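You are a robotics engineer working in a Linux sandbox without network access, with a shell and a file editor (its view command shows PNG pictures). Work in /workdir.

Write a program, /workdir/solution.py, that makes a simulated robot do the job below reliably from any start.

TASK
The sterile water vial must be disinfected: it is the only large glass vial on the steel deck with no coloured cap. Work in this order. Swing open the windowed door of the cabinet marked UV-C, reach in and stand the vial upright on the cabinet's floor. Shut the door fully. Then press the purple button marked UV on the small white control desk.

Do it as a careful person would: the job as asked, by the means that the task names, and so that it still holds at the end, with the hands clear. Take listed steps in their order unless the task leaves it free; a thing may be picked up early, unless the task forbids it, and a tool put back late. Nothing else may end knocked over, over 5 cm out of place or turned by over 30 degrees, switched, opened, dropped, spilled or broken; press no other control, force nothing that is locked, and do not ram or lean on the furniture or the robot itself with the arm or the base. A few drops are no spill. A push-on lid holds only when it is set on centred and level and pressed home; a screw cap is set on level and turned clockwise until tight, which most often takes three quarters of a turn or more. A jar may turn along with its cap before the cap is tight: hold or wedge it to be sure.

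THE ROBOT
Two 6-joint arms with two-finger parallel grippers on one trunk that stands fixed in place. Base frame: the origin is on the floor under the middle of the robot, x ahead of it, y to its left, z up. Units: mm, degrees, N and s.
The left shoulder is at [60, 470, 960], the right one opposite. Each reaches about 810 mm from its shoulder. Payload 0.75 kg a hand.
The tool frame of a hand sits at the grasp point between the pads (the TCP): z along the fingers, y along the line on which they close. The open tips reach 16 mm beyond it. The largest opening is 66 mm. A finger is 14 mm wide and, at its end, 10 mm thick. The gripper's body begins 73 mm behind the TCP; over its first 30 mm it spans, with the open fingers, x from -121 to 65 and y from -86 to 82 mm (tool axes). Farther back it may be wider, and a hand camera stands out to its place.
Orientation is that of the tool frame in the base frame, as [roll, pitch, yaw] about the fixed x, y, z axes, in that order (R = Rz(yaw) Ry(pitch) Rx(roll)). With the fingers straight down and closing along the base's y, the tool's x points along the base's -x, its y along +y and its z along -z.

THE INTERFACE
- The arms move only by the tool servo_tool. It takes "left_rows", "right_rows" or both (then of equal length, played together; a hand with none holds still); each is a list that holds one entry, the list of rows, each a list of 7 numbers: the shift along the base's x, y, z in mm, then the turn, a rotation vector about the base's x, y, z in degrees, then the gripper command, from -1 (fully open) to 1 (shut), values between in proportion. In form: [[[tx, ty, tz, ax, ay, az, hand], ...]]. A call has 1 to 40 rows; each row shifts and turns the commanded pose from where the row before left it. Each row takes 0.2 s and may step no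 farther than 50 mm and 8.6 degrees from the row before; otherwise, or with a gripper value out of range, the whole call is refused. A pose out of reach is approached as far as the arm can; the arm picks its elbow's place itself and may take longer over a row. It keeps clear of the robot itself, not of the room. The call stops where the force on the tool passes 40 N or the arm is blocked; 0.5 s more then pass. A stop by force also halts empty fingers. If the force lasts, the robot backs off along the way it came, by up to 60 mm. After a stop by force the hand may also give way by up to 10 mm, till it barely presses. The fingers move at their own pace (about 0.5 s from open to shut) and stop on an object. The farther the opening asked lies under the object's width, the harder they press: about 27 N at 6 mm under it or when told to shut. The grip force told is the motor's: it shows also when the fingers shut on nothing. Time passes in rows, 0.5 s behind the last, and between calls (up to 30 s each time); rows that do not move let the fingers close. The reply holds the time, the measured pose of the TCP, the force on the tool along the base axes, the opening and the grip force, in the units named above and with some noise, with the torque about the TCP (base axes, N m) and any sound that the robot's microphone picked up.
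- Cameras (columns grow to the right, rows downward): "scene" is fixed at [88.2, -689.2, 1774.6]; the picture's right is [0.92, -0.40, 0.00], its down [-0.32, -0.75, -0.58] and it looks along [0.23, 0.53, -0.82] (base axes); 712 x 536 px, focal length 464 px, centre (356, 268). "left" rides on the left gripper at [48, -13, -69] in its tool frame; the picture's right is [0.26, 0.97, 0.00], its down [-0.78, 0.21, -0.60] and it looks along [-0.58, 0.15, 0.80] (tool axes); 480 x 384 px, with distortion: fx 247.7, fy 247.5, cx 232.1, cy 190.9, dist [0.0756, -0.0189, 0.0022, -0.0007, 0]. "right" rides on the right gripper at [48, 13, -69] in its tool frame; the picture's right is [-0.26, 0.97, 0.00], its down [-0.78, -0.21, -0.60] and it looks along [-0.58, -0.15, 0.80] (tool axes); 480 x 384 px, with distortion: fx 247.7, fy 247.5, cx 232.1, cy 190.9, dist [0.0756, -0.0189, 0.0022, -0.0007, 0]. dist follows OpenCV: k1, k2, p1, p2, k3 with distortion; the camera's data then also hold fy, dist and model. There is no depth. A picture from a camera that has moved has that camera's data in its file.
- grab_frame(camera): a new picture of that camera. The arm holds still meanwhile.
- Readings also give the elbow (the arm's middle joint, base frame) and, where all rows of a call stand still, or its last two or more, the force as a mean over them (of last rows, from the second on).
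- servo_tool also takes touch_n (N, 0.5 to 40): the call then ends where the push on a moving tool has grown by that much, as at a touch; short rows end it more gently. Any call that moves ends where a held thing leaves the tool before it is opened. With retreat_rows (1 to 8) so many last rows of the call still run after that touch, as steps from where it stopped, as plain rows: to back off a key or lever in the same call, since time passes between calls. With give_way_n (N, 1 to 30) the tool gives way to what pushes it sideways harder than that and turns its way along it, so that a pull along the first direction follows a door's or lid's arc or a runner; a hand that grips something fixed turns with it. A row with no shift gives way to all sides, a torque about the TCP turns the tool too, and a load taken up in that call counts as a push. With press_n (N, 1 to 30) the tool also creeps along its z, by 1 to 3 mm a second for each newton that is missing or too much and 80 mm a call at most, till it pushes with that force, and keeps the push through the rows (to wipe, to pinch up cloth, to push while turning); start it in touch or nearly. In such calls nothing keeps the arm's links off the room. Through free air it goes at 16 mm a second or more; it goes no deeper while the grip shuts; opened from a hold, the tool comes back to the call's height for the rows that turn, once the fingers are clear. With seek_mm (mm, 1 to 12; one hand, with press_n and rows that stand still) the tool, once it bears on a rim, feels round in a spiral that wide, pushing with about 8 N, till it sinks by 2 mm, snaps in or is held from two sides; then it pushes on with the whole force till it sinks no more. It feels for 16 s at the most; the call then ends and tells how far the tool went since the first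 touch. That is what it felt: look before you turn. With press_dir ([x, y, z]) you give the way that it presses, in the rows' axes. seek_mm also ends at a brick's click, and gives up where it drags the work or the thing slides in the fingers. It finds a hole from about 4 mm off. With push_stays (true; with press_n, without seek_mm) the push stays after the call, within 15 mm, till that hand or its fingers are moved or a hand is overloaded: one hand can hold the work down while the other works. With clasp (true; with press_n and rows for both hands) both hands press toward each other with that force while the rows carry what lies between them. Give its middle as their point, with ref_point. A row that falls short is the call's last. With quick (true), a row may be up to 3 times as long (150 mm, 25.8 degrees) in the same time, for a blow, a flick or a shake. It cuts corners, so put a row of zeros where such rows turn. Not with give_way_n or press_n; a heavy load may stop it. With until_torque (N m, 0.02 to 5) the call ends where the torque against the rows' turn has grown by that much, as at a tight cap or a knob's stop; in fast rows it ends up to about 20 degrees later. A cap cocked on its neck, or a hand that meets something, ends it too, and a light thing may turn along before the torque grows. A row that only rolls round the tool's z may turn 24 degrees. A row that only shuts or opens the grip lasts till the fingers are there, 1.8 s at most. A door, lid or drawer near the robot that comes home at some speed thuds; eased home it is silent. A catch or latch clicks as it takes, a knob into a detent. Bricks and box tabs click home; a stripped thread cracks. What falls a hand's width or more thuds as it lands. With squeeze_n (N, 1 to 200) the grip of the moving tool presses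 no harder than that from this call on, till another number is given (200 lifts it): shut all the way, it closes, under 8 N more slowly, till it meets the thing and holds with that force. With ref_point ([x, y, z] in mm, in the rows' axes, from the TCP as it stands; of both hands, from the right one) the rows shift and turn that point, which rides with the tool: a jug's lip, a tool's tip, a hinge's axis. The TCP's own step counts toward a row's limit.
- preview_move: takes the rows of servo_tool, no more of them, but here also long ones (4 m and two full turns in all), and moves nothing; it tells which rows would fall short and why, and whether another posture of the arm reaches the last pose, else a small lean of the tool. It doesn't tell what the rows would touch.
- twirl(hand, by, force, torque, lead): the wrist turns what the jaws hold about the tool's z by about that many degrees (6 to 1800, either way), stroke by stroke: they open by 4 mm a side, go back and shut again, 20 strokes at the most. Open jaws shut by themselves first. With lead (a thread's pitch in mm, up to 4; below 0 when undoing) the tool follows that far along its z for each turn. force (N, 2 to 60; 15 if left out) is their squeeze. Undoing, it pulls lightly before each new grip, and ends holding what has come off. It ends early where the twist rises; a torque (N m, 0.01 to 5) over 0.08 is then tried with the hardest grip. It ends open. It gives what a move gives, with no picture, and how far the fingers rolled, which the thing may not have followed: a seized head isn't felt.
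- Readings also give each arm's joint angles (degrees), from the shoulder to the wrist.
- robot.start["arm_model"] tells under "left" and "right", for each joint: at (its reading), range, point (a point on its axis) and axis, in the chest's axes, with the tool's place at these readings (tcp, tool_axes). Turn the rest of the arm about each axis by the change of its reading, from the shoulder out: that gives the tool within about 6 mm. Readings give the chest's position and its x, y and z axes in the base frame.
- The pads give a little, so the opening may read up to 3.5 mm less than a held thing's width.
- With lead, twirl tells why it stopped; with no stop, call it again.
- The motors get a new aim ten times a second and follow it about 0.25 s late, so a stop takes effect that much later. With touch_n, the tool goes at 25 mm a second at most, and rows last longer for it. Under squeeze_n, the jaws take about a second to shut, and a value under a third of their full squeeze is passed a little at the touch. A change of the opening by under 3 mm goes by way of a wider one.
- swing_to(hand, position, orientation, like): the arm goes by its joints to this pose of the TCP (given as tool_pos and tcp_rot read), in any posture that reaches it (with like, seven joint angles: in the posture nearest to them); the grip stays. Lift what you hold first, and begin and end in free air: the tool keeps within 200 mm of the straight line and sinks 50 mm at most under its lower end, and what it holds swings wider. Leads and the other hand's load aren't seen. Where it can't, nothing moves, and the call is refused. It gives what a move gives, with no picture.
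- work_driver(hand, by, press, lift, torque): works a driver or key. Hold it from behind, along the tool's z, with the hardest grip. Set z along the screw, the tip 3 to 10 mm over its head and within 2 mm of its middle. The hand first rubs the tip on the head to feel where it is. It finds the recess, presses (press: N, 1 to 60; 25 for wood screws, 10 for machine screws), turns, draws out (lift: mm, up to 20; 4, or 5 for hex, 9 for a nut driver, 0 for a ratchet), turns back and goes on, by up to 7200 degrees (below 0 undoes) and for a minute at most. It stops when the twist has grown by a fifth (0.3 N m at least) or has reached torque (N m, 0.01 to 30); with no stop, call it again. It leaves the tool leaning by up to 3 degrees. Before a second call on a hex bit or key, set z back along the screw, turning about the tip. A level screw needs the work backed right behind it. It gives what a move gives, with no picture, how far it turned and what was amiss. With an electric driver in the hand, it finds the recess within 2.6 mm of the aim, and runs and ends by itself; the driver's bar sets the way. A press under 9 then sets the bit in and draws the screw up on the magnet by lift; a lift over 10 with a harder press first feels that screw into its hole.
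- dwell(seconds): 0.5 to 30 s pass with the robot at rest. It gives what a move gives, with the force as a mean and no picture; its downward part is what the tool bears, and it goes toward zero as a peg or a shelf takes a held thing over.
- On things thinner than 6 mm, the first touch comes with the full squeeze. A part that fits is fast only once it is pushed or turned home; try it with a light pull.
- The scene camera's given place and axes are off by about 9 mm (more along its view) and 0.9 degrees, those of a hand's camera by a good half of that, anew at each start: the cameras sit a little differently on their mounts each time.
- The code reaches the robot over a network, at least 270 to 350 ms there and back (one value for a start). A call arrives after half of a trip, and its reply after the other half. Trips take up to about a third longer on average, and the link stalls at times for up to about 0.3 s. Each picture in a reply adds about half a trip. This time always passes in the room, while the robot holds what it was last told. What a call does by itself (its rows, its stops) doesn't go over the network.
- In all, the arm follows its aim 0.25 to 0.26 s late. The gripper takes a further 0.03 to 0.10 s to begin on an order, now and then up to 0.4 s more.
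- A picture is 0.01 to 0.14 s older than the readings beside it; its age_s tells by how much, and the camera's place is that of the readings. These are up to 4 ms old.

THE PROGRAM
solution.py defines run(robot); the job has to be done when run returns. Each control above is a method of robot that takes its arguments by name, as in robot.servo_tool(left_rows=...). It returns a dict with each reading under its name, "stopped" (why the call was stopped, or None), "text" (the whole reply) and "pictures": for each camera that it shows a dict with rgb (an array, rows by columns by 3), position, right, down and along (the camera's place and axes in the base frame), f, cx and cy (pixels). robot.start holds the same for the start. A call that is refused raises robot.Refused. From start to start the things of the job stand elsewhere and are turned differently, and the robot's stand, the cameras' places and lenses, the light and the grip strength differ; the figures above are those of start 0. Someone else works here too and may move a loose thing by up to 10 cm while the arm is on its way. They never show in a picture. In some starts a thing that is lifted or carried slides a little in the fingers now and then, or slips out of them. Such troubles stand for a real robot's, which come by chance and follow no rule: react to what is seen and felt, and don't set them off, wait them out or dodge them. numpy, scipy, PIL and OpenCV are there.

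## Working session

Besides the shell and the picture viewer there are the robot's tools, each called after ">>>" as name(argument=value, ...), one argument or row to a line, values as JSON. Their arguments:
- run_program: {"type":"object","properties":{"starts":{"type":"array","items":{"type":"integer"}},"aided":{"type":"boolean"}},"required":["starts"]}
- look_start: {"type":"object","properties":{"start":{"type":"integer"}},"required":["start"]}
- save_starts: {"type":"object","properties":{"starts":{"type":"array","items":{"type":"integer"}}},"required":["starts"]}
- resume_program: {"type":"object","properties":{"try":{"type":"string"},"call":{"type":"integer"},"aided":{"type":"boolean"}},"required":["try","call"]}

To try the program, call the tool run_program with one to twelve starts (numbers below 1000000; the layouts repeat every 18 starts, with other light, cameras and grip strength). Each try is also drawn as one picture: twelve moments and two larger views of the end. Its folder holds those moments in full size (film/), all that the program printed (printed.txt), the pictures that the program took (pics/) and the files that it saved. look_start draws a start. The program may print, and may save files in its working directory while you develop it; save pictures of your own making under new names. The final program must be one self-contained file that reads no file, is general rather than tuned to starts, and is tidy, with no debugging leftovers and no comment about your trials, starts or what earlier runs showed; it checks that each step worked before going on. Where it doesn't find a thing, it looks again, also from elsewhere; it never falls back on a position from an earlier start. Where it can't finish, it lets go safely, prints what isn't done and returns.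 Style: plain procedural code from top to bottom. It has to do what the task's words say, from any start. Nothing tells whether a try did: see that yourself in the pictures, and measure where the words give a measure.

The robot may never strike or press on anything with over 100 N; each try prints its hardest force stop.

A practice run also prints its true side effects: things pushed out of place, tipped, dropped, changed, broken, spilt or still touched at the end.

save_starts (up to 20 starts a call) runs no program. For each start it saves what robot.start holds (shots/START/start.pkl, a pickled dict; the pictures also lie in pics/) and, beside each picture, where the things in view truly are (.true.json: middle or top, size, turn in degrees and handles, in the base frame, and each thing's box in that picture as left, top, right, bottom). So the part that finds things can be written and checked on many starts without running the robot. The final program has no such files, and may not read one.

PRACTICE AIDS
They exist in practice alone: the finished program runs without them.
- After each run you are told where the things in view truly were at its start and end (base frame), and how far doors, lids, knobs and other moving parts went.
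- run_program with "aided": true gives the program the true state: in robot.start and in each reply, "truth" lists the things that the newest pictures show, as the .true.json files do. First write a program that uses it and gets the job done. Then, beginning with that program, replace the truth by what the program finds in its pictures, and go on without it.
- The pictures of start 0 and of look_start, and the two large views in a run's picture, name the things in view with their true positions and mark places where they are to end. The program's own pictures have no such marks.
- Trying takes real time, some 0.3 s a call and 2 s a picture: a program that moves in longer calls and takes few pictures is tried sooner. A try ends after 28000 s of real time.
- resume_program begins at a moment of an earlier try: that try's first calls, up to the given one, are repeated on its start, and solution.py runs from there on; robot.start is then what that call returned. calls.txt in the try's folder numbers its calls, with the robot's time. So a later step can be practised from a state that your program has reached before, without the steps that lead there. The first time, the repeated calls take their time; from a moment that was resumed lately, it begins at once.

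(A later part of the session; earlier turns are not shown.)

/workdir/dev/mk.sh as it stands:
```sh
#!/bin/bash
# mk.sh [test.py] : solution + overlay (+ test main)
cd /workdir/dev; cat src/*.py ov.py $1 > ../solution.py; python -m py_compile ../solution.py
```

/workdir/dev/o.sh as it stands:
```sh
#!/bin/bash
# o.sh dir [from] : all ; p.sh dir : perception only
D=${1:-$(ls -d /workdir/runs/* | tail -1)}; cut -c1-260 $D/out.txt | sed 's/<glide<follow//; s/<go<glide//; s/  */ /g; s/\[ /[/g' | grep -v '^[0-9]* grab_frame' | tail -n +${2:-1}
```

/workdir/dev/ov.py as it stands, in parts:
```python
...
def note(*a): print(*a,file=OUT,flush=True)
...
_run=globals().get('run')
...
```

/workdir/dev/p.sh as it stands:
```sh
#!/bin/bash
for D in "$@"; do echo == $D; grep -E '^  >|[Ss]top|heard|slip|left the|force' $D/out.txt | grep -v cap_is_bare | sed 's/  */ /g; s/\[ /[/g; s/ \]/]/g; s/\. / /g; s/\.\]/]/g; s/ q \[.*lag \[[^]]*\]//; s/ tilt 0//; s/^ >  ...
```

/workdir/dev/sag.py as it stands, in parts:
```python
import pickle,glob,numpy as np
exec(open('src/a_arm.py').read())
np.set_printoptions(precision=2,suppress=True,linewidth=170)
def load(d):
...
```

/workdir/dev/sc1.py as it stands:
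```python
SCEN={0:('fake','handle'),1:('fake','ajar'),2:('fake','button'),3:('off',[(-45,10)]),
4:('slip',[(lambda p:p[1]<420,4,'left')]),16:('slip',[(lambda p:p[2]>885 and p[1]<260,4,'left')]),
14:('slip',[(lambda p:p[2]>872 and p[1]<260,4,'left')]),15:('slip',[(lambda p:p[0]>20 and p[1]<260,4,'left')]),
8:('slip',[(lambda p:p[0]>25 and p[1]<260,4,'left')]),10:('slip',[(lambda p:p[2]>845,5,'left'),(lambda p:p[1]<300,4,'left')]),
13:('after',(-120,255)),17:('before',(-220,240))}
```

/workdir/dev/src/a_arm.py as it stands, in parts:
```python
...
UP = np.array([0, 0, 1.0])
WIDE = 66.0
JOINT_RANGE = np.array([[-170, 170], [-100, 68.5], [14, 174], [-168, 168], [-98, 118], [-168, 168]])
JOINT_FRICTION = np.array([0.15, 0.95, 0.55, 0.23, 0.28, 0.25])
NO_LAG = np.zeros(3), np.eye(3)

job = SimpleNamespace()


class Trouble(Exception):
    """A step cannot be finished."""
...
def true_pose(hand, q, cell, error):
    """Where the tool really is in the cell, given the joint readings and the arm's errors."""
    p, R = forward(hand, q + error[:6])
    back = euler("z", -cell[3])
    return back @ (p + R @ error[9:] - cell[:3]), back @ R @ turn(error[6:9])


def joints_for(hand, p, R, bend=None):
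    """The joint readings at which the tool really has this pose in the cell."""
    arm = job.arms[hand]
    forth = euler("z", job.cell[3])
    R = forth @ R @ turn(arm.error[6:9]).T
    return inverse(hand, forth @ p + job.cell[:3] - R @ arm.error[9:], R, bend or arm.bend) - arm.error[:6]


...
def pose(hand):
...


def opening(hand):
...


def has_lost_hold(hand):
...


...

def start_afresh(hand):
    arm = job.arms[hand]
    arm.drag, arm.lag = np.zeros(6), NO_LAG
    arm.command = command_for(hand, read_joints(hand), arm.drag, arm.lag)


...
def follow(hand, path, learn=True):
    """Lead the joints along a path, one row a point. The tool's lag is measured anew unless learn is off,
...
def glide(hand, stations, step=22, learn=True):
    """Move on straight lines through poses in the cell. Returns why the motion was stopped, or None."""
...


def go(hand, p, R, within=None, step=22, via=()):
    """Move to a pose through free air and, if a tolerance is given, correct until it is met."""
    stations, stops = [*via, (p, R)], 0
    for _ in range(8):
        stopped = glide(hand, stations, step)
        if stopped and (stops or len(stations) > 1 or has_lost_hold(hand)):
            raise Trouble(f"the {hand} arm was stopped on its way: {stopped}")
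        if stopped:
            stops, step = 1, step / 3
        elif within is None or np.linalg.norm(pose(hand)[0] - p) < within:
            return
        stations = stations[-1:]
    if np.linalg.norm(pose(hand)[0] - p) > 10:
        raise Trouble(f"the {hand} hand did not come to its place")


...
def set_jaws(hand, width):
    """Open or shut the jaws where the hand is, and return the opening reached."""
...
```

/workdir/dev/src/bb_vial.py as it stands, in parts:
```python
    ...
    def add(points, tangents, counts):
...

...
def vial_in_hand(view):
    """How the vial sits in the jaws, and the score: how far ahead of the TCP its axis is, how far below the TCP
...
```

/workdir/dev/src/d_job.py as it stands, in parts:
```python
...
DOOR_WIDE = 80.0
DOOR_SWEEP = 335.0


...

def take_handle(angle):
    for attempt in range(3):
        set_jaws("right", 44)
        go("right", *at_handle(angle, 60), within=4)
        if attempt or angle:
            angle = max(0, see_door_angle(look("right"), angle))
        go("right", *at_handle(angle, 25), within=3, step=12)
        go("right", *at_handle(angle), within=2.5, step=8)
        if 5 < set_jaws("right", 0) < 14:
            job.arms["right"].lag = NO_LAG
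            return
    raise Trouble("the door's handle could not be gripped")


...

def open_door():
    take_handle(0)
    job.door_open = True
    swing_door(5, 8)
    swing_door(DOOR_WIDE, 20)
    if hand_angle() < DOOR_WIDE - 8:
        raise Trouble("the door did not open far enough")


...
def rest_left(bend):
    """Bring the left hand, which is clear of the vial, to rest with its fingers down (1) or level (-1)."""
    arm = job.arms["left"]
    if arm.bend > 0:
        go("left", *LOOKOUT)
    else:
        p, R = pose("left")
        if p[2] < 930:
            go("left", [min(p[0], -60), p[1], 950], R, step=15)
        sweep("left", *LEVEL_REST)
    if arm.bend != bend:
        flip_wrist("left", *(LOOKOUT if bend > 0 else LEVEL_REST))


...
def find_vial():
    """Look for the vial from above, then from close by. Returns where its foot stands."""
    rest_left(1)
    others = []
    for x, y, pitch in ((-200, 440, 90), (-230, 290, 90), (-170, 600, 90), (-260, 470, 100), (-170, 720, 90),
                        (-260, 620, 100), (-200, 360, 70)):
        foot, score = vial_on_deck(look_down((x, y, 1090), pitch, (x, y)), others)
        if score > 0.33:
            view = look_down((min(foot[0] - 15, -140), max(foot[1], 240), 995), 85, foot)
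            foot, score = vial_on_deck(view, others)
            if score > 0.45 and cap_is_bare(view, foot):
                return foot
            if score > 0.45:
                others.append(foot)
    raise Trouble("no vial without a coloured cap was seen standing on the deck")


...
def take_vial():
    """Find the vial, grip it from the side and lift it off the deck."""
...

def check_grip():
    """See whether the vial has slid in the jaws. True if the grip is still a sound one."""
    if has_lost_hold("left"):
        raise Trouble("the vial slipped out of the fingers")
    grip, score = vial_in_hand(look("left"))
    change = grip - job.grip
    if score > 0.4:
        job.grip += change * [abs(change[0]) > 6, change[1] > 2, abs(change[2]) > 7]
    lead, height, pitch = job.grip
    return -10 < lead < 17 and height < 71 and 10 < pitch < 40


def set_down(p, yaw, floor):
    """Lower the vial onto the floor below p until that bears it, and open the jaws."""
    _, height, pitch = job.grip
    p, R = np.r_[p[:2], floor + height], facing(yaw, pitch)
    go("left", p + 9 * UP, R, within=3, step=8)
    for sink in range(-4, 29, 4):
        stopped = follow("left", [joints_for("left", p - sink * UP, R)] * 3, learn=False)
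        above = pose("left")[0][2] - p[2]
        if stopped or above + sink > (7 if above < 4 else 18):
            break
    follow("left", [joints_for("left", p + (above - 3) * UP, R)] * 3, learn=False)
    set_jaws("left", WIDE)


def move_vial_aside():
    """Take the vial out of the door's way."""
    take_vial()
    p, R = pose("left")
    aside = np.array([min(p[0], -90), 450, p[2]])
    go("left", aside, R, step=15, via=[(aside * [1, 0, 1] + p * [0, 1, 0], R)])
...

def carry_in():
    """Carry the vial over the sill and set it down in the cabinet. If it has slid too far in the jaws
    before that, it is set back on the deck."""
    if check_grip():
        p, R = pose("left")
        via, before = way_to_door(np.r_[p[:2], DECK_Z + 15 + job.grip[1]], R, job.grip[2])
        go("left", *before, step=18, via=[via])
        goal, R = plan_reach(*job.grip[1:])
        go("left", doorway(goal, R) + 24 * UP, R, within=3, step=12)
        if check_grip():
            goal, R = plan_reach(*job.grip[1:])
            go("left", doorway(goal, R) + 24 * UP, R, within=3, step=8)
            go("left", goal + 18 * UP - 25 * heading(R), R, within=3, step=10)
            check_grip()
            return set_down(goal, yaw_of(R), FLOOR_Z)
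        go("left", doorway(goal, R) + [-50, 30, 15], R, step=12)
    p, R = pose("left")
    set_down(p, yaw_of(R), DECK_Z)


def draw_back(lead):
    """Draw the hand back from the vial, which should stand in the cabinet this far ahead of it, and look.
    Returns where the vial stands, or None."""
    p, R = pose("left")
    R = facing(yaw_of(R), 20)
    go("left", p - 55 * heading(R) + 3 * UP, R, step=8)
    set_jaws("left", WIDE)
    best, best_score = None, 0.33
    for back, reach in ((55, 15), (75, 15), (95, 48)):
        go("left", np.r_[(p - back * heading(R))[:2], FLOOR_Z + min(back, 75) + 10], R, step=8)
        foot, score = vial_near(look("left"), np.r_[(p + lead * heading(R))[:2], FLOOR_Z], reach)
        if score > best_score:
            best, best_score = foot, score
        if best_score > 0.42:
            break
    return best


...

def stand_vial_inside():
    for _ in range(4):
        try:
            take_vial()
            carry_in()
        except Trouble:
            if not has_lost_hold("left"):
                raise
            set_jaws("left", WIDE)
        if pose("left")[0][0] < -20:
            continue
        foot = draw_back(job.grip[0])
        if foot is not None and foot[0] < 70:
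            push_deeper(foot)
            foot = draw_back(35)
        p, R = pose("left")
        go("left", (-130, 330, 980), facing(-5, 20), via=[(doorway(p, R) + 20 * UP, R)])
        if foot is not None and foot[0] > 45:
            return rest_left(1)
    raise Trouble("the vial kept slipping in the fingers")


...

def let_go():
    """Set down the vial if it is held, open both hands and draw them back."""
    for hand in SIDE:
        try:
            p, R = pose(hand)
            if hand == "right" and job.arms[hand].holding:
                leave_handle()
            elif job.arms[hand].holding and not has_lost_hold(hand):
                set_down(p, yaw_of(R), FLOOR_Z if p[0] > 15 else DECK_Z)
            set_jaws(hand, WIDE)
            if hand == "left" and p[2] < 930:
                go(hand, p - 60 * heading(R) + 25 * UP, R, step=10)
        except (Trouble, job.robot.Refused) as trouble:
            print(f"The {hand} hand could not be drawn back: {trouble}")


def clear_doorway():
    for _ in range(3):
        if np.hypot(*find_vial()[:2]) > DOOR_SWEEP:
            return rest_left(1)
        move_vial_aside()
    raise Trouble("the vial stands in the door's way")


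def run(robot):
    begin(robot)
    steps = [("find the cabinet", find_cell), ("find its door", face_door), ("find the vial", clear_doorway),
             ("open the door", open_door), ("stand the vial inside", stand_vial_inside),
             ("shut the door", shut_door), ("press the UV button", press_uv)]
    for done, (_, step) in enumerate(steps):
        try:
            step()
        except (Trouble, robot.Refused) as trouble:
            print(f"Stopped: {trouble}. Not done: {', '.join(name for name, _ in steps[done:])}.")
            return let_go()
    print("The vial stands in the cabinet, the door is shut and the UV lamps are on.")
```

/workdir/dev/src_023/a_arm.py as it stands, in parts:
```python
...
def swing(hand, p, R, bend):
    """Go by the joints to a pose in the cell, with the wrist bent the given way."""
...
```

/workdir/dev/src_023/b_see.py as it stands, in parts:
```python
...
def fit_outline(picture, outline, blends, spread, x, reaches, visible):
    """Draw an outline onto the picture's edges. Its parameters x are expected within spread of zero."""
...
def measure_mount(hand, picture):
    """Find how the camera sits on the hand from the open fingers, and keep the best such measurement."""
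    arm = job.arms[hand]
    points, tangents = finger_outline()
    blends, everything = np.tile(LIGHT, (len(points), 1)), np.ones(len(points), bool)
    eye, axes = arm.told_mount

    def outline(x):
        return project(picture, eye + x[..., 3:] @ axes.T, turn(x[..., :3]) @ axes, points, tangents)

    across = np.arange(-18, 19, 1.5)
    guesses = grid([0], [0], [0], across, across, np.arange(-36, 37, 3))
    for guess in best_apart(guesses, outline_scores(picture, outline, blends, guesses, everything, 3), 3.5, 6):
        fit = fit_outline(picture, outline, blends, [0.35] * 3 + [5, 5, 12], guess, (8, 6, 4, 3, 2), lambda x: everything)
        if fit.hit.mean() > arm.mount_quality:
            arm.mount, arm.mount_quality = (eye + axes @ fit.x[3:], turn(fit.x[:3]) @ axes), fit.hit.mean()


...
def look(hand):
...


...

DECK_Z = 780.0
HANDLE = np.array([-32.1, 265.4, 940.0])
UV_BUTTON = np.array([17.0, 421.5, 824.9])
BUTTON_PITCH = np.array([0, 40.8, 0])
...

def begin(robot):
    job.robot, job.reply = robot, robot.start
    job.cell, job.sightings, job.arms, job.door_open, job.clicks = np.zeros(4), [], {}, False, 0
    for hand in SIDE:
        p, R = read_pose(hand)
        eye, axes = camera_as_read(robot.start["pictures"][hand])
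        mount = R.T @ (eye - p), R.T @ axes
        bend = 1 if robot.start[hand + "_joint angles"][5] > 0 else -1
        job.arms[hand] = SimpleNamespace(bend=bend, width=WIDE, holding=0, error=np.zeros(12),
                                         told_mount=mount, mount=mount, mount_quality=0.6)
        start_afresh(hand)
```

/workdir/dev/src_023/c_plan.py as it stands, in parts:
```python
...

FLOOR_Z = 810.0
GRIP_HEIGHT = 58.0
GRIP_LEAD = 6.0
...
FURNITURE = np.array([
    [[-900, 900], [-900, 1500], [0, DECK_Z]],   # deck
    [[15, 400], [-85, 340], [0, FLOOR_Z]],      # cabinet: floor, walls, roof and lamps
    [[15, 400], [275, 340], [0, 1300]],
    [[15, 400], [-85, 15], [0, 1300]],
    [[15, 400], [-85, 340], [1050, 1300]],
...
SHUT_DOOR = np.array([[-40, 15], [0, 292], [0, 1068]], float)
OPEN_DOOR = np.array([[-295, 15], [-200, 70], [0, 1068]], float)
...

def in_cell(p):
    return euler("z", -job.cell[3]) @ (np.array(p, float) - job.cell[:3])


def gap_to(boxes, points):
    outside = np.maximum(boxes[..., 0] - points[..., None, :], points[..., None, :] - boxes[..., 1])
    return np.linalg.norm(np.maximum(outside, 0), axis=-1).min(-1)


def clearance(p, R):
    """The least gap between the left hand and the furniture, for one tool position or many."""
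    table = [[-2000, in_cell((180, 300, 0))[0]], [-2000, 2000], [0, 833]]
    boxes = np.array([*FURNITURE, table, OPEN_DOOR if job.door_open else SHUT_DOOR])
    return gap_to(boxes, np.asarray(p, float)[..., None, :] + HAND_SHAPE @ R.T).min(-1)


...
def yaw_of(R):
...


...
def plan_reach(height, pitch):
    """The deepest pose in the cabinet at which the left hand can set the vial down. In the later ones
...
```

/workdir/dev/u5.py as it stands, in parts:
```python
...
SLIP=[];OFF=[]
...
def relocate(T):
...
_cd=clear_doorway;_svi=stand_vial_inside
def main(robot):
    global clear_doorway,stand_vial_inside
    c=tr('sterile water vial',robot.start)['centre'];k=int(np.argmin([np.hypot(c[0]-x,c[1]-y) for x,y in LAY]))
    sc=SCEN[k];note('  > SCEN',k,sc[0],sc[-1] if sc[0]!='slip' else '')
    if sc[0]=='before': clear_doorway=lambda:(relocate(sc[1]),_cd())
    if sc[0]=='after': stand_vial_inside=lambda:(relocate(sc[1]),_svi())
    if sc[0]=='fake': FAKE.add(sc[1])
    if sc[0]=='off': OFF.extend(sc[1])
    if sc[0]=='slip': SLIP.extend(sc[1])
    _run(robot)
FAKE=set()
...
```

```bash
cd /workdir/runs; /workdir/dev/o.sh 022_start90004 | grep -A12 -E '^59 109' | cut -c1-240; python - <<'E'
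import pickle,sys
sys.path.insert(0,'/workdir/dev')
L=pickle.load(open('/workdir/runs/022_start90004/log.pkl','rb'))
for i in range(59,64):
    print(i,L[i][0],L[i][2]['stopped'],'|',L[i][2]['text'][:700].replace('\n',' / '))
E
```

```text
59 109 stand_vial_inside<take_vial<set_jaws l [-51.9 525.3 837.5] [-0.1 19.9 -0.4] F [-5 6 7] w 47.4 33.2 q [50 30 131 57 -60 -16] lag [0 0 2] 
60 111 stand_vial_inside<take_vial<go l [-52.9 528.2 850.7] [-0.1 20. -0.2] F [4 -7 -11] w 49.2 0.0 q [50 28 132 58 -58 -18] lag [0 0 2] 
 > vial_in_hand [6. 72.4 18.4] 0.35 TRUE [-48. 527. 780.] tilt 0
62 114 stand_vial_inside<carry_in<set_down l [-52.9 529.6 860.7] [0.3 19.9 0.3] F [6 -7 -14] w 47.4 32.7 q [50 26 132 59 -58 -20] lag [1 -3 4] 
63 115 stand_vial_inside<carry_in<set_down l [-52.9 527.6 856.9] [-0.1 20. -0.2] F [-5 7 6] w 47.4 32.6 q [50 26 132 59 -58 -19] lag [1 -4 4] 
64 116 stand_vial_inside<carry_in<set_down l [-51.8 526. 854.4] [-0.1 20.1 -0.2] F [-6 6 7] w 47.4 32.7 q [50 27 132 59 -58 -19] lag [1 -4 4] 
65 118 stand_vial_inside<carry_in<set_down l [-52.1 527. 851. ] [-0.1 19.9 -0.3] F [3 -3 6] w 47.4 32.7 q [50 28 132 58 -59 -18] lag [1 -4 4] 
66 119 stand_vial_inside<carry_in<set_down l [-51.7 526.8 850.9] [-0.3 19.2 -0.2] F [1 -1 10] w 47.4 32.9 q [50 28 132 58 -60 -17] lag [1 -4 4] 
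67 121 stand_vial_inside<carry_in<set_down l [-50.7 526.1 850.7] [-0.2 18.7 -0.2] F [-6 7 14] w 47.4 32.7 q [50 29 132 57 -60 -17] lag [1 -4 4] 
68 122 stand_vial_inside<carry_in<set_down l [-52.5 527.3 851.2] [-0.3 19.7 -0.2] F [5 -7 -12] w 47.4 33.0 q [50 28 132 58 -59 -18] lag [1 -4 4] 
69 125 stand_vial_inside<carry_in<set_down l [-52.4 527.2 851.3] [-0.3 19.7 -0.2] F [-1 2 2] w 65.7 0.1 q [50 28 132 58 -59 -18] lag [1 -4 4] 
70 128 stand_vial_inside<take_vial<find_vial l [-58.6 522.3 956.3] [-0.5 19.3 -0.8] F [0 1 -9] w 65.7 0.1 q [52 8 132 72 -51 -39] lag [1 -4 4] 
71 131 stand_vial_inside<take_vial<find_vial l [-151. 440.8 1049.3] [-0.1 10.3 -0.1] F [2 1 -9] w 65.7 0.0 q [75 4 121 90 -73 -55] lag [-1 1 -2] 
59 servo_tool None | clock: 109.4 / left_tool_pos: [439.8, 240.1, 838.2] / left_tcp_rot: [-177.3, 70.8, -177.1] / left_force: [-5.4, 5.6, 7.3] / left_mean force: [-5.78, 5.52, 7.68] / left_moment: [-0.05, 0.1, -0.04] / left_grip_width: 47.4 / left_finger_force: 33.2 / left_joint angles: [50.3, 30.5, 0.0, 130.9, 57.3, -59.8, -15.6] / left_elbow: [190.7, 312.8, 1188.9] / right_tool_pos: [245.1, -280.2, 946.4] / right_tcp_rot: [-165.6, 82.5, -69.7] / right_force: [-6.2, 0.8, 11.4] / right_mean force: [-6.81, 0.37, 11.29] / right_moment: [-0.11, 0.01, -0.02] / right_grip_width: 9.6 / right_finger_force: 32.5 / right_joint angles: [-2.0, 6.9, 0.0, 151.6, -99.9, -86.0, 19.4] / right_elbow: [154.9, -475.8, 1252.3] / left joints allow a turn about the tool'
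60 servo_tool None | clock: 111.0 / left_tool_pos: [438.8, 243.1, 851.3] / left_tcp_rot: [-177.8, 70.7, -177.6] / left_force: [4.1, -7.4, -11.2] / left_moment: [-0.02, -0.26, 0.05] / left_grip_width: 49.2 / left_finger_force: 0.0 / left_joint angles: [50.0, 27.5, 0.0, 132.0, 58.1, -58.5, -17.7] / left_elbow: [184.4, 323.8, 1200.9] / right_tool_pos: [245.1, -280.2, 946.4] / right_tcp_rot: [-165.6, 82.5, -69.7] / right_force: [-5.8, 0.2, 10.4] / right_moment: [-0.1, 0.05, 0.03] / right_grip_width: 9.6 / right_finger_force: 33.1 / right_joint angles: [-2.0, 6.9, 0.0, 151.6, -99.9, -86.0, 19.4] / right_elbow: [154.9, -475.8, 1252.3] / left joints allow a turn about the tool's z of: [150.0, -190.0] / chest position: [-0.2, 0.1, 960.0] / chest axes: [[1.0
61 grab_frame None | taken
62 servo_tool None | clock: 113.6 / left_tool_pos: [438.7, 244.6, 861.2] / left_tcp_rot: [-179.3, 70.8, -178.8] / left_force: [6.3, -6.8, -14.1] / left_moment: [0.03, -0.43, 0.05] / left_grip_width: 47.4 / left_finger_force: 32.7 / left_joint angles: [50.1, 25.6, 0.0, 132.3, 59.4, -57.9, -19.9] / left_elbow: [178.8, 328.5, 1204.7] / right_tool_pos: [245.1, -280.2, 946.4] / right_tcp_rot: [-165.6, 82.5, -69.7] / right_force: [-7.1, -0.1, 10.7] / right_moment: [-0.1, -0.01, -0.08] / right_grip_width: 9.6 / right_finger_force: 33.1 / right_joint angles: [-2.0, 6.9, 0.0, 151.6, -99.9, -86.0, 19.4] / right_elbow: [154.9, -475.8, 1252.3] / left joints allow a turn about the tool's z of: [150.0, -190.0] / chest position: [-0.2, 0.1, 960.0] / chest axes: [[
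63 servo_tool None | clock: 115.0 / left_tool_pos: [438.8, 242.6, 857.4] / left_tcp_rot: [-177.9, 70.7, -177.7] / left_force: [-5.1, 6.8, 6.4] / left_mean force: [-4.35, 6.53, 5.55] / left_moment: [-0.06, 0.52, -0.07] / left_grip_width: 47.4 / left_finger_force: 32.6 / left_joint angles: [50.1, 26.3, 0.0, 132.1, 58.8, -58.0, -18.8] / left_elbow: [180.0, 327.2, 1200.1] / right_tool_pos: [245.1, -280.2, 946.4] / right_tcp_rot: [-165.6, 82.5, -69.7] / right_force: [-6.0, 0.6, 11.1] / right_mean force: [-6.73, -0.03, 11.24] / right_moment: [-0.08, 0.02, -0.01] / right_grip_width: 9.6 / right_finger_force: 32.9 / right_joint angles: [-2.0, 6.9, 0.0, 151.6, -99.9, -86.0, 19.4] / right_elbow: [154.9, -475.8, 1252.3] / left joints allow a turn about the too
```

```bash
cd /workdir/runs; for D in 021_* 022_* 023_* 024_* 025_*; do echo -n "${D#*start}: "; grep 'vial_in_hand' $D/out.txt | sed 's/ TRUE.*//; s/.*\] //' | tr '\n' ' '; done | fold -w 220; echo; grep -h -E 'carry_in|take_vial<go' 02[1-5]_*/out.txt | grep -o -E ' w [0-9.]+ [0-9.]+' | awk '$2<60{print int($2), int($3/5)*5}' | sort -n | uniq -c | tr '\n' ';'
```

```text
1010: 0.49 0.55 0.57 208: 0.36 0.44 0.46 22: 0.35 0.54 0.53 502: 0.34 0.48 0.46 506: 0.45 0.53 0.52 514: 0.51 0.49 0.5 7003: 0.46 0.59 0.58 7005: 0.47 0.61 0.6 90001: 0.48 0.59 0.58 90002: 0.45 0.51 0.54 90003: 0.41 0.57
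 0.55 90004: 0.35 0.4 0.53 0.53 90005: 0.36 0.43 0.39 90006: 0.44 0.53 0.52 90007: 0.4 0.53 0.53 90008: 0.46 0.53 0.54 90009: 0.3 0.48 0.49 90010: 0.48 0.46 0.5 120001: 0.46 0.43 120002: 0.44 0.56 0.57 120003: 0.46 0.52 
0.53 120004: 0.31 0.5 0.52 120005: 0.4 0.5 0.51 120006: 0.47 0.55 0.51 120007: 0.49 0.57 0.54 120008: 0.47 0.55 0.56 120009: 0.46 0.56 0.53 120010: 0.35 0.53 0.52 120011: 0.43 0.49 0.5 120012: 0.45 0.56 0.57 130014: 0.33
 0.35 0.53 0.51 130015: 0.48 0.44 0.54 0.55 130016: 0.51 0.37 0.53 0.54 130017: 0.51 0.55 0.54 130018: 0.32 0.45 130019: 0.47 0.44 0.51 0.45 130020: 0.43 0.56 130021: 0.38 0.51 130022: 0.42 0.55 130023: 0.38 0.52 0.53 13
0025: 130027: 130032: 0.44 0.5 0.48 130033: 0.5 0.56 0.51 130034: 0.48 0.59 0.59 130035: 0.47 0.6 0.58 130036: 0.33 0.45 0.45 0.54 0.55 130040: 0.44 0.49 130042: 0.5 0.47 0.25 0.23 130045: 0.52 0.51 0.51 130046: 0.44 0.5
1 0.49 0.53 0.54 130047: 0.43 0.44 130048: 0.33 0.46 0.52 0.5 130049: 0.47 0.46 0.51 0.51 
      7 0 15;      2 0 20;      2 0 25;      1 15 30;      6 16 30;      6 19 20;     12 19 30;      2 20 20;      2 20 30;     15 38 30;      1 39 30;     61 46 30;      7 47 15;    178 47 20;     96 47 25;    315 47 30;      1 49 0;      2 50 0;      3 51 0;
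```

```bash
cd /workdir/runs; for D in 021_* 022_* 023_* 024_* 025_*; do grep -B2 'vial_in_hand' $D/out.txt | grep -v grab_frame | grep -v '^--' | sed 's/  */ /g' | awk -v d=${D#*start} '/vial_in_hand/{ if (match($0,/\] [0-9.]+ TRUE/)) {s=substr($0,RSTART+2,RLENGTH-7)+0; if (s<0.43) print d, $0, "| hand", prev}} {match($0,/ l \[[^]]*\]/); prev=substr($0,RSTART+3,RLENGTH-3)}'; done | sed 's/> vial_in_hand//'
```

```text
208   [ 5.4 55.6 18.4] 0.36 TRUE [-197. 353. 792.] tilt 1 | hand [-197.4 359.4 849.7]
22   [ 5.4 58.9 20.4] 0.35 TRUE [-50. 530. 790.] tilt 1 | hand [-55.9 529.9 848.2]
502   [ 5.1 56.2 14.4] 0.34 TRUE [-113. 593. 793.] tilt 0 | hand [-120.1 591.7 851.2]
90003   [ 3. 58.3 17.6] 0.41 TRUE [-120. 598. 795.] tilt 1 | hand [-121.9 597.3 852.7]
90004   [ 6. 72.4 18.4] 0.35 TRUE [-48. 527. 780.] tilt 0 | hand [-52.9 528.2 850.7]
90004   [ 7.2 63.1 19.2] 0.4 TRUE [-50. 529. 793.] tilt 0 | hand [-58.2 529.7 852.9]
90005   [ 3.6 55. 19.2] 0.36 TRUE [-159. 619. 795.] tilt 0 | hand [-160.6 616.9 853. ]
90005   [ 3.3 56.2 19.2] 0.39 TRUE [ 60. 167. 824.] tilt 0 | hand [ 55.5 168.1 880.6]
90007   [ 1.8 62.2 18.8] 0.4 TRUE [-78. 425. 789.] tilt 1 | hand [-83.9 425. 849.5]
90009   [ 2.1 52. 24. ] 0.3 TRUE [-123. 572. 793.] tilt 1 | hand [-128.9 572.7 850. ]
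120004   [ 1.5 56.5 19.6] 0.31 TRUE [-113. 590. 793.] tilt 1 | hand [-118. 587.5 851.2]
120005   [-0.9 59.2 19.2] 0.4 TRUE [-114. 622. 792.] tilt 1 | hand [-111.9 622.3 851.6]
120010   [ 2.7 60.7 18. ] 0.35 TRUE [-51. 528. 792.] tilt 1 | hand [-53.1 527.4 851.4]
130014   [-16.2 57.7 -14.4] 0.33 TRUE [-93. 449. 790.] tilt 1 | hand [-101.1 449.6 849.3]
130014   [ 1.2 42.1 33.6] 0.35 TRUE [-91. 450. 792.] tilt 1 | hand [-99. 450.3 850.7]
130016   [ 8.1 60.7 18.4] 0.37 TRUE [-87. 445. 788.] tilt 1 | hand [-95.1 445.7 846.9]
130018   [ 6.3 60.7 18.4] 0.32 TRUE [-50. 530. 790.] tilt 1 | hand [-56.3 528.9 849.3]
130021   [ 6.6 69.4 17.6] 0.38 TRUE [-77. 423. 780.] tilt 0 | hand [-82.1 423.7 850.4]
130022   [ 7.5 58. 18. ] 0.42 TRUE [-201. 410. 793.] tilt 0 | hand [-200.2 420. 852.1]
130023   [ 3.6 55.9 18. ] 0.38 TRUE [-123. 574. 793.] tilt 1 | hand [-125.1 574.2 851.6]
130036   [ 9. 58.6 18. ] 0.33 TRUE [-50. 527. 790.] tilt 1 | hand [-57.7 528.2 849.4]
130042   [22.5 68.2 40.4] 0.25 TRUE [-92. 190. 814.] tilt 1 | hand [-51.4 184.7 890.5]
130042   [22.8 68.2 40.4] 0.23 TRUE [ 15. 175. 810.] tilt 1 | hand [ 55.5 168.4 886.6]
130048   [ 3.3 54.1 18.8] 0.33 TRUE [-113. 591. 793.] tilt 1 | hand [-117.9 589.7 850.9]
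```

```bash
cd /workdir/dev; cp -r src src_025; python - <<'E'
import re
def sub(f,a,b):
    s=open('src/'+f).read(); assert s.count(a)==1,(f,a,s.count(a)); open('src/'+f,'w').write(s.replace(a,b))

sub('a_arm.py','''        stopped = glide(hand, stations, step)
        if stopped and (stops or len(stations) > 1 or has_lost_hold(hand)):
''','''        stopped = glide(hand, stations, step)
        if has_lost_hold(hand):
            raise Trouble(f"the {hand} hand lost its hold")
        if stopped and (stops or len(stations) > 1):
''')

sub('d_job.py','''                p, R = pose("left")
                return go("left", p + 15 * UP, R, step=6)
''','''                p, R = pose("left")
                go("left", p + 15 * UP, R, within=5, step=6)
                return
''')

sub('d_job.py','''def check_grip():
    """See whether the vial has slid in the jaws. True if the grip is still a sound one."""
    if has_lost_hold("left"):
        raise Trouble("the vial slipped out of the fingers")
    grip, score = vial_in_hand(look("left"))
    change = grip - job.grip
    if score > 0.4:
        job.grip += change * [abs(change[0]) > 6, change[1] > 2, abs(change[2]) > 7]
    lead, height, pitch = job.grip
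    return -10 < lead < 17 and height < 71 and 10 < pitch < 40
''','''def check_grip(wary=False):
    """See whether the vial has slid in the jaws. True if the grip is still a sound one; if wary, only where
    the vial is clearly seen. A plain slide downward is believed more readily than any other change."""
    grip, score = vial_in_hand(look("left"))
    change = grip - job.grip
    moved = np.array([abs(change[0]) > 6, change[1] > 2, abs(change[2]) > 7])
    if score > (0.4 if moved[0] or moved[2] else 0.3):
        job.grip += change * moved
    if (wary and score < 0.33) or abs(opening("left") - job.arms["left"].holding) > 4:
        return False
    lead, height, pitch = job.grip
    return -10 < lead < 17 and height < 71 and 10 < pitch < 40
''')

sub('d_job.py','''    follow("left", [joints_for("left", p + (above - 3) * UP, R)] * 3, learn=False)
    set_jaws("left", WIDE)


def move_vial_aside():
    """Take the vial out of the door's way."""
    take_vial()
    p, R = pose("left")
''','''    follow("left", [joints_for("left", p + (above - 3) * UP, R)] * 3, learn=False)
    set_jaws("left", WIDE)


def carry_aside():
    """Carry the vial out of the door's way and set it down on the deck."""
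    p, R = pose("left")
''')

sub('d_job.py','''def carry_in():
''','''def carry_in(wary):
''')
sub('d_job.py','''        if check_grip():
            goal, R = plan_reach(*job.grip[1:])
''','''        if check_grip(wary):
            goal, R = plan_reach(*job.grip[1:])
''')
sub('d_job.py','''            return set_down(goal, yaw_of(R), FLOOR_Z)
''','''            set_down(goal, yaw_of(R), FLOOR_Z)
            return
''')
sub('d_job.py','''def draw_back(lead):
''','''def move_vial(carry, *how):
    """Take the vial and carry it. If it slips out of the grip on the way, let it stand where it is."""
    try:
        take_vial()
        carry(*how)
    except Trouble:
        if not has_lost_hold("left"):
            raise
        set_jaws("left", WIDE)


def clear_doorway():
    """Make sure that the vial stands clear of the door's swing."""
    for _ in range(4):
        if np.hypot(*find_vial()[:2]) > DOOR_SWEEP:
            rest_left(1)
            return
        move_vial(carry_aside)
    raise Trouble("the vial stands in the door's way")


def draw_back(lead):
''')
sub('d_job.py','''def stand_vial_inside():
    for _ in range(4):
        try:
            take_vial()
            carry_in()
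        except Trouble:
            if not has_lost_hold("left"):
                raise
            set_jaws("left", WIDE)
        if pose("left")[0][0] < -20:
''','''def stand_vial_inside():
    """Bring the vial into the cabinet, see that it stands well inside, and take the hand out."""
    for attempt in range(5):
        move_vial(carry_in, attempt < 2)
        if pose("left")[0][0] < -20:
''')
sub('d_job.py','''            return rest_left(1)
    raise Trouble("the vial kept slipping in the fingers")
''','''            rest_left(1)
            return
    raise Trouble("the vial did not come to stand in the cabinet")
''')
sub('d_job.py','''def clear_doorway():
    for _ in range(3):
        if np.hypot(*find_vial()[:2]) > DOOR_SWEEP:
            return rest_left(1)
        move_vial_aside()
    raise Trouble("the vial stands in the door's way")


''','')
sub('d_job.py','''            return let_go()
''','''            let_go()
            return
''')
E
sed -n '/^def move_vial/,$p' src/d_job.py | head -30; awk 'length>120{print FILENAME": "FNR": "length}' src/*.py; python -m pyflakes --version 2>&1 | head -1
```

```text
def move_vial(carry, *how):
    """Take the vial and carry it. If it slips out of the grip on the way, let it stand where it is."""
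    try:
        take_vial()
        carry(*how)
    except Trouble:
        if not has_lost_hold("left"):
            raise
        set_jaws("left", WIDE)


def clear_doorway():
    """Make sure that the vial stands clear of the door's swing."""
    for _ in range(4):
        if np.hypot(*find_vial()[:2]) > DOOR_SWEEP:
            rest_left(1)
            return
        move_vial(carry_aside)
    raise Trouble("the vial stands in the door's way")


def draw_back(lead):
    """Draw the hand back from the vial, which should stand in the cabinet this far ahead of it, and look.
    Returns where the vial stands, or None."""
    p, R = pose("left")
    R = facing(yaw_of(R), 20)
    go("left", p - 55 * heading(R) + 3 * UP, R, step=8)
    set_jaws("left", WIDE)
    best, best_score = None, 0.33
    for back, reach in ((55, 15), (75, 15), (95, 48)):
src/b_see.py: 158: 122
python3.13: No module named pyflakes
```

```bash
cd /workdir/dev; cat src/*.py > /tmp/all.py; python - <<'E'
import ast,re,collections
s=open('/tmp/all.py').read();t=ast.parse(s)
names=collections.Counter(n.id for n in ast.walk(t) if isinstance(n,ast.Name) and isinstance(n.ctx,ast.Load))
for n in t.body:
    if isinstance(n,(ast.FunctionDef,ast.ClassDef)):
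        if names[n.name]==0: print('unused def',n.name)
        if not ast.get_docstring(n) and n.end_lineno-n.lineno>5: print('no doc',n.name,n.end_lineno-n.lineno)
        if isinstance(n,ast.FunctionDef):
            loads={x.id for x in ast.walk(n) if isinstance(x,ast.Name) and isinstance(x.ctx,ast.Load)}
            for x in ast.walk(n):
                if isinstance(x,ast.Name) and isinstance(x.ctx,ast.Store) and x.id not in loads and x.id!='_': print('unused var',n.name,x.id)
                if isinstance(x,ast.arg) and x.arg not in loads: print('unused arg',n.name,x.arg)
    if isinstance(n,ast.Assign):
        for x in n.targets:
            if isinstance(x,ast.Name) and names[x.id]==0: print('unused const',x.id)
E
for f in src/*.py; do echo $f; tail -c 60 $f | cat -A | tail -4; done
```

```text
no doc begin 10
no doc take_handle 11
no doc open_door 6
unused def run
no doc run 12
src/a_arm.py
opening(hand) > width + 5 else 0$
    return opening(hand)$
$
$
src/b_see.py
mount=mount, mount_quality=0.6)$
        start_afresh(hand)$
$
src/bb_vial.py
e)).mean(0)$
    return np.ptp(colour) < 0.25 * colour.max()$
src/c_plan.py
ble("the vial stands where the left hand cannot take it")$
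$
$
src/d_job.py
in the cabinet, the door is shut and the UV lamps are on.")$
```

```bash
cd /workdir/dev; python - <<'E'
def sub(f,a,b):
    s=open('src/'+f).read(); assert s.count(a)==1,(f,a,s.count(a)); open('src/'+f,'w').write(s.replace(a,b))
for f in ('a_arm.py','b_see.py','bb_vial.py','c_plan.py'):
    s=open('src/'+f).read().rstrip('\n'); open('src/'+f,'w').write(s+'\n\n\n')

sub('a_arm.py','''WIDE = 66.0
JOINT_RANGE = np.array([[-170, 170], [-100, 68.5], [14, 174], [-168, 168], [-98, 118], [-168, 168]])
JOINT_FRICTION = np.array([0.15, 0.95, 0.55, 0.23, 0.28, 0.25])
NO_LAG = np.zeros(3), np.eye(3)

job = SimpleNamespace()
''','''WIDE = 66.0
# The angles that each joint may take, and by how much its friction makes it trail its aim.
JOINT_RANGE = np.array([[-170, 170], [-100, 68.5], [14, 174], [-168, 168], [-98, 118], [-168, 168]])
JOINT_FRICTION = np.array([0.15, 0.95, 0.55, 0.23, 0.28, 0.25])
NO_LAG = np.zeros(3), np.eye(3)

# The robot, its latest reply and all that has been measured so far; see begin().
job = SimpleNamespace()
''')
sub('a_arm.py','''    """Where the tool really is in the cell, given the joint readings and the arm's errors."""
''','''    """Where the tool really is in the cell, given the joint readings, the cell's place and yaw in the base
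    frame, and the arm's errors: six joint offsets, then a turn and a shift of the tool."""
''')
sub('a_arm.py','''def start_afresh(hand):
''','''def start_afresh(hand):
    """Take the present pose as the commanded one, as the robot does after a stop."""
''')
sub('b_see.py','''        fit = fit_outline(picture, outline, blends, [0.35] * 3 + [5, 5, 12], guess, (8, 6, 4, 3, 2), lambda x: everything)
''','''        fit = fit_outline(picture, outline, blends, spread, guess, (8, 6, 4, 3, 2), lambda x: everything)
''')
sub('b_see.py','''    across = np.arange(-18, 19, 1.5)
''','''    across, spread = np.arange(-18, 19, 1.5), [0.35, 0.35, 0.35, 5, 5, 12]
''')
sub('b_see.py','''DECK_Z = 780.0
HANDLE = np.array([-32.1, 265.4, 940.0])
''','''# The build of the cell in its own frame: the deck, the cabinet's floor, the middle of the shut door's handle,
# the top of the purple button and the step from one button to the next.
DECK_Z = 780.0
FLOOR_Z = 810.0
HANDLE = np.array([-32.1, 265.4, 940.0])
''')
sub('c_plan.py','''FLOOR_Z = 810.0
GRIP_HEIGHT''','''# How high the vial is gripped, how far its axis then lies ahead of the TCP, and where the approach begins.
GRIP_HEIGHT''')
s=open('src/b_see.py').read()
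i=s.index('def begin(robot):'); beg=s[i:].rstrip('\n')+'\n\n\n'
open('src/b_see.py','w').write(s[:i])
beg=beg.replace('def begin(robot):\n','def begin(robot):\n    """Start from the readings as they are told, with nothing measured yet."""\n')
sub('d_job.py','def let_go():',beg+'def let_go():')
sub('d_job.py','''def take_handle(angle):
''','''def take_handle(angle):
    """Grip the handle of the door, which is thought to stand at this angle."""
''')
sub('d_job.py','''def open_door():
''','''def open_door():
    """Pull the door off its catch and swing it wide. The right hand keeps hold of it."""
''')
sub('d_job.py','''DOOR_SWEEP = 335.0
''','''DOOR_SWEEP = 335.0  # a vial nearer to the hinge than this is in the way of the door or of the hand on it
''')
sub('c_plan.py','''def in_cell(p):
''','''def in_cell(p):
    """A point of the base frame in the cell's frame."""
''')
sub('c_plan.py','''def gap_to(boxes, points):
''','''def gap_to(boxes, points):
    """The distance of each point from the nearest box."""
''')
sub('c_plan.py','''    table = [[-2000, in_cell((180, 300, 0))[0]], [-2000, 2000], [0, 833]]
    boxes = np.array([*FURNITURE, table, OPEN_DOOR if job.door_open else SHUT_DOOR])
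''','''    stand = [[-2000, in_cell((180, 300, 0))[0]], [-2000, 2000], [0, 833]]
    boxes = np.array([*FURNITURE, stand, OPEN_DOOR if job.door_open else SHUT_DOOR])
''')
sub('c_plan.py','''    """The least gap between the left hand and the furniture, for one tool position or many."""''',
 '''    """The least gap between the left hand and the furniture or the robot's stand, for one tool position or many."""''')
E
grep -n "def holding" -A3 src/c_plan.py; grep -n "holding(" src/*.py | wc -l; awk 'length>120{print FILENAME": "FNR": "length}' src/*.py; cat src/*.py > /tmp/all.py; python -m py_compile /tmp/all.py; sed -n 1,60p mock.py
```

```text
74:def holding(foot, R, short=0):
75-    """The tool's position when it holds the vial that stands at foot, or is still short of it on its way down."""
76-    return foot + (GRIP_HEIGHT + 0.45 * short) * UP - (GRIP_LEAD + short) * heading(R)
77-
6
import glob,sys,pickle,traceback
exec(''.join(open(f).read() for f in sorted(glob.glob('/workdir/dev/src/*.py'))))
np.set_printoptions(precision=1,suppress=True,linewidth=170)
W=SimpleNamespace()
def setq(hand,q):
    p,R=forward(hand,q);job.reply[hand+'_tool_pos']=p;job.reply[hand+'_tcp_rot']=Rotation.from_matrix(R).as_euler('xyz',degrees=True)
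    job.reply[hand+'_joint angles']=np.insert(q,2,0)
def follow(hand,path,learn=True):
    if len(path)==0: return
    for q in path:
        W.minb[hand]=min(W.minb[hand],(round(abs(q[4])),W.step));W.mine[hand]=min(W.mine[hand],(round(q[2]),W.step))
    setq(hand,path[-1]);p,R=pose(hand)
    if hand=='left' and job.arms[hand].holding:
        floor=FLOOR_Z if p[0]>0 else DECK_Z
        if p[2]-58<floor: p[2]=floor+58;setq(hand,joints_for(hand,p,R))
        W.foot=p+6*heading(R)-58*UP
    elif hand=='left' and job.arms[hand].width==22 and p[2]<860 and (W.foot-p)@heading(R)<35: W.foot=np.r_[(p+35*heading(R))[:2],FLOOR_Z]
    if hand=='left' and job.arms[hand].width==0 and not job.arms[hand].holding and not learn: job.clicks+=1;W.glow=3
class Rb:
    Refused=KeyError
    def swing_to(s,hand,position,orientation,like): setq(hand,np.delete(like,2));job.reply['stopped']=None;return job.reply
def set_jaws(hand,width):
    a=job.arms[hand];a.width=width;p=pose(hand)[0]
    w=width if width or (hand=='left' and W.step=='press_uv') else 47.5 if hand=='left' else 9
    job.reply[hand+'_grip_width']=w;a.holding=w if w>width+5 else 0;return w
look=lambda h:None;calibrate=lambda *a:True;in_reach=lambda *a:True;cap_is_bare=lambda *a:True
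vial_on_deck=lambda v,o:(W.foot.copy(),.6);vial_near=lambda v,f,r:(W.foot.copy(),.5);vial_in_hand=lambda v:(job.grip.copy(),.5)
see_door_angle=lambda v,e:0;window_glow=lambda v:W.glow
def trial(hinge,foot,rng,es=1):
    job.robot=Rb();job.reply={};job.cell=np.array([*hinge,0,0.]);job.door_open=False;job.clicks=0;job.arms={}
    W.foot=np.array([*foot,780.]);W.glow=1;W.minb={h:(99,'') for h in SIDE};W.mine={h:(199,'') for h in SIDE}
    for h,q in (('left',[38.8,.6,79.7,.1,100.5,38.6]),('right',[-32.5,2.3,91.2,0,88.4,-32.6])):
        job.arms[h]=SimpleNamespace(bend=1,width=WIDE,holding=0,error=es*rng.normal(size=12)*np.r_[2,.7,.7,5,1.2,2.5,[.3]*3,[1.5]*3]);setq(h,np.array(q));job.reply[h+'_grip_width']=66;start_afresh(h)
    def find_cell():
        for p, yaw, pitch in (((-200, 420, 1090), 0, 80), ((-200, 330, 1040), -20, 50), ((-160, 250, 1000), -15, 45)): go("left", p, facing(yaw, pitch))
        go("left", *LOOKOUT)
    for st in (find_cell,face_door,clear_doorway,open_door,stand_vial_inside,shut_door,press_uv):
        W.step=st.__name__
        try: st()
        except Trouble as t:
            fr=[f.name for f in traceback.extract_tb(t.__traceback__)][1:];ln=[f.lineno for f in traceback.extract_tb(t.__traceback__) if f.name not in('go','glide')][-1]
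            return '<'.join(f for f in fr if f not in('go','glide'))+f':{ln}'
    return 'ok'
if __name__=='__main__':
    from collections import Counter
    rng=np.random.default_rng(0)
    for hx in eval(sys.argv[1]):
        for hy in eval(sys.argv[2]):
            c=Counter();xs=[];mb=[];me=[]
            for k in range(int(sys.argv[3])):
                r=trial((hx,hy),(rng.uniform(-230,-45),rng.uniform(345,620)),rng);c[r]+=1
                if r=='ok': xs.append(W.foot[0]);mb+=[(*W.minb[h],h[0]) for h in SIDE];me+=[(*W.mine[h],h[0]) for h in SIDE]
            print(hx,hy,dict(c),'x',round(min(xs,default=0)),'bend',min(mb,default=0),'elbow',min(me,default=0),flush=True)
```

```bash
cd /workdir/dev; sed -i -E 's/(^|[^._a-z])holding\(/\1grip_place(/g' src/*.py u5.py; grep -n "grip_place" src/*.py | wc -l; awk 'length>120{print FILENAME": "FNR": "length}' src/*.py
python - <<'E'
s=open('u5.py').read()
a=s.index("    sc=SCEN[k]");b=s.index("    _run(robot)")
s=s[:a]+'''    for sc in SCEN.get(k,[]):
        note('  > SCEN',k,sc[0],sc[-1] if sc[0]!='slip' else '')
        if sc[0]=='before': clear_doorway=lambda sc=sc:(relocate(sc[1]),SLIP.extend(sc[2] if len(sc)>2 else []),_cd())
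        if sc[0]=='after': stand_vial_inside=lambda sc=sc:(relocate(sc[1]),_svi())
        if sc[0]=='fake': FAKE.add(sc[1])
        if sc[0]=='off': OFF.extend(sc[1])
        if sc[0]=='slip': SLIP.extend(sc[1])
'''+s[b:]
s=s.replace("goal=3\n","goal=9\n")
open('u5.py','w').write(s)
open('sc1.py','w').write('''
def S(f,n): return ('slip',[(f,n,'left')])
SCEN={0:[S(lambda p:p[2]>842,3)],1:[('fake','ajar')],2:[S(lambda p:p[1]<400,3)],3:[S(lambda p:p[1]<300,5)],4:[S(lambda p:p[1]<275,4)],
5:[S(lambda p:p[2]>872 and p[1]<260,4)],6:[S(lambda p:p[2]>885 and p[1]<260,3)],7:[S(lambda p:p[0]>-40 and p[1]<260,2)],
8:[S(lambda p:p[0]>20 and p[1]<260,4)],9:[S(lambda p:p[2]>880 and p[1]<260,2)],10:[('before',(-200,235),[(lambda p:p[1]>300,4,'left')])],11:[S(lambda p:p[1]<260,3)]}
''')
E
timeout 400 python mock.py "[494]" "[-185,-135,-285]" 6; timeout 200 python mock.py "[544]" "[-235]" 6; cat u5.py sc1.py > /tmp/u.py; ./mk.sh /tmp/u.py; python -c "print([ (140004+i, (140004+i)%18) for i in range(12)])"
```

```text
6
494 -185 {'ok': 6} x 86 bend (25, 'face_door', 'r') elbow (52, 'stand_vial_inside', 'l')
494 -135 {'ok': 6} x 86 bend (25, 'face_door', 'r') elbow (47, 'open_door', 'r')
494 -285 {'ok': 6} x 66 bend (21, 'face_door', 'r') elbow (40, 'stand_vial_inside', 'l')
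544 -235 {'ok': 6} x 80 bend (20, 'stand_vial_inside', 'l') elbow (42, 'stand_vial_inside', 'l')
[(140004, 0), (140005, 1), (140006, 2), (140007, 3), (140008, 4), (140009, 5), (140010, 6), (140011, 7), (140012, 8), (140013, 9), (140014, 10), (140015, 11)]
```

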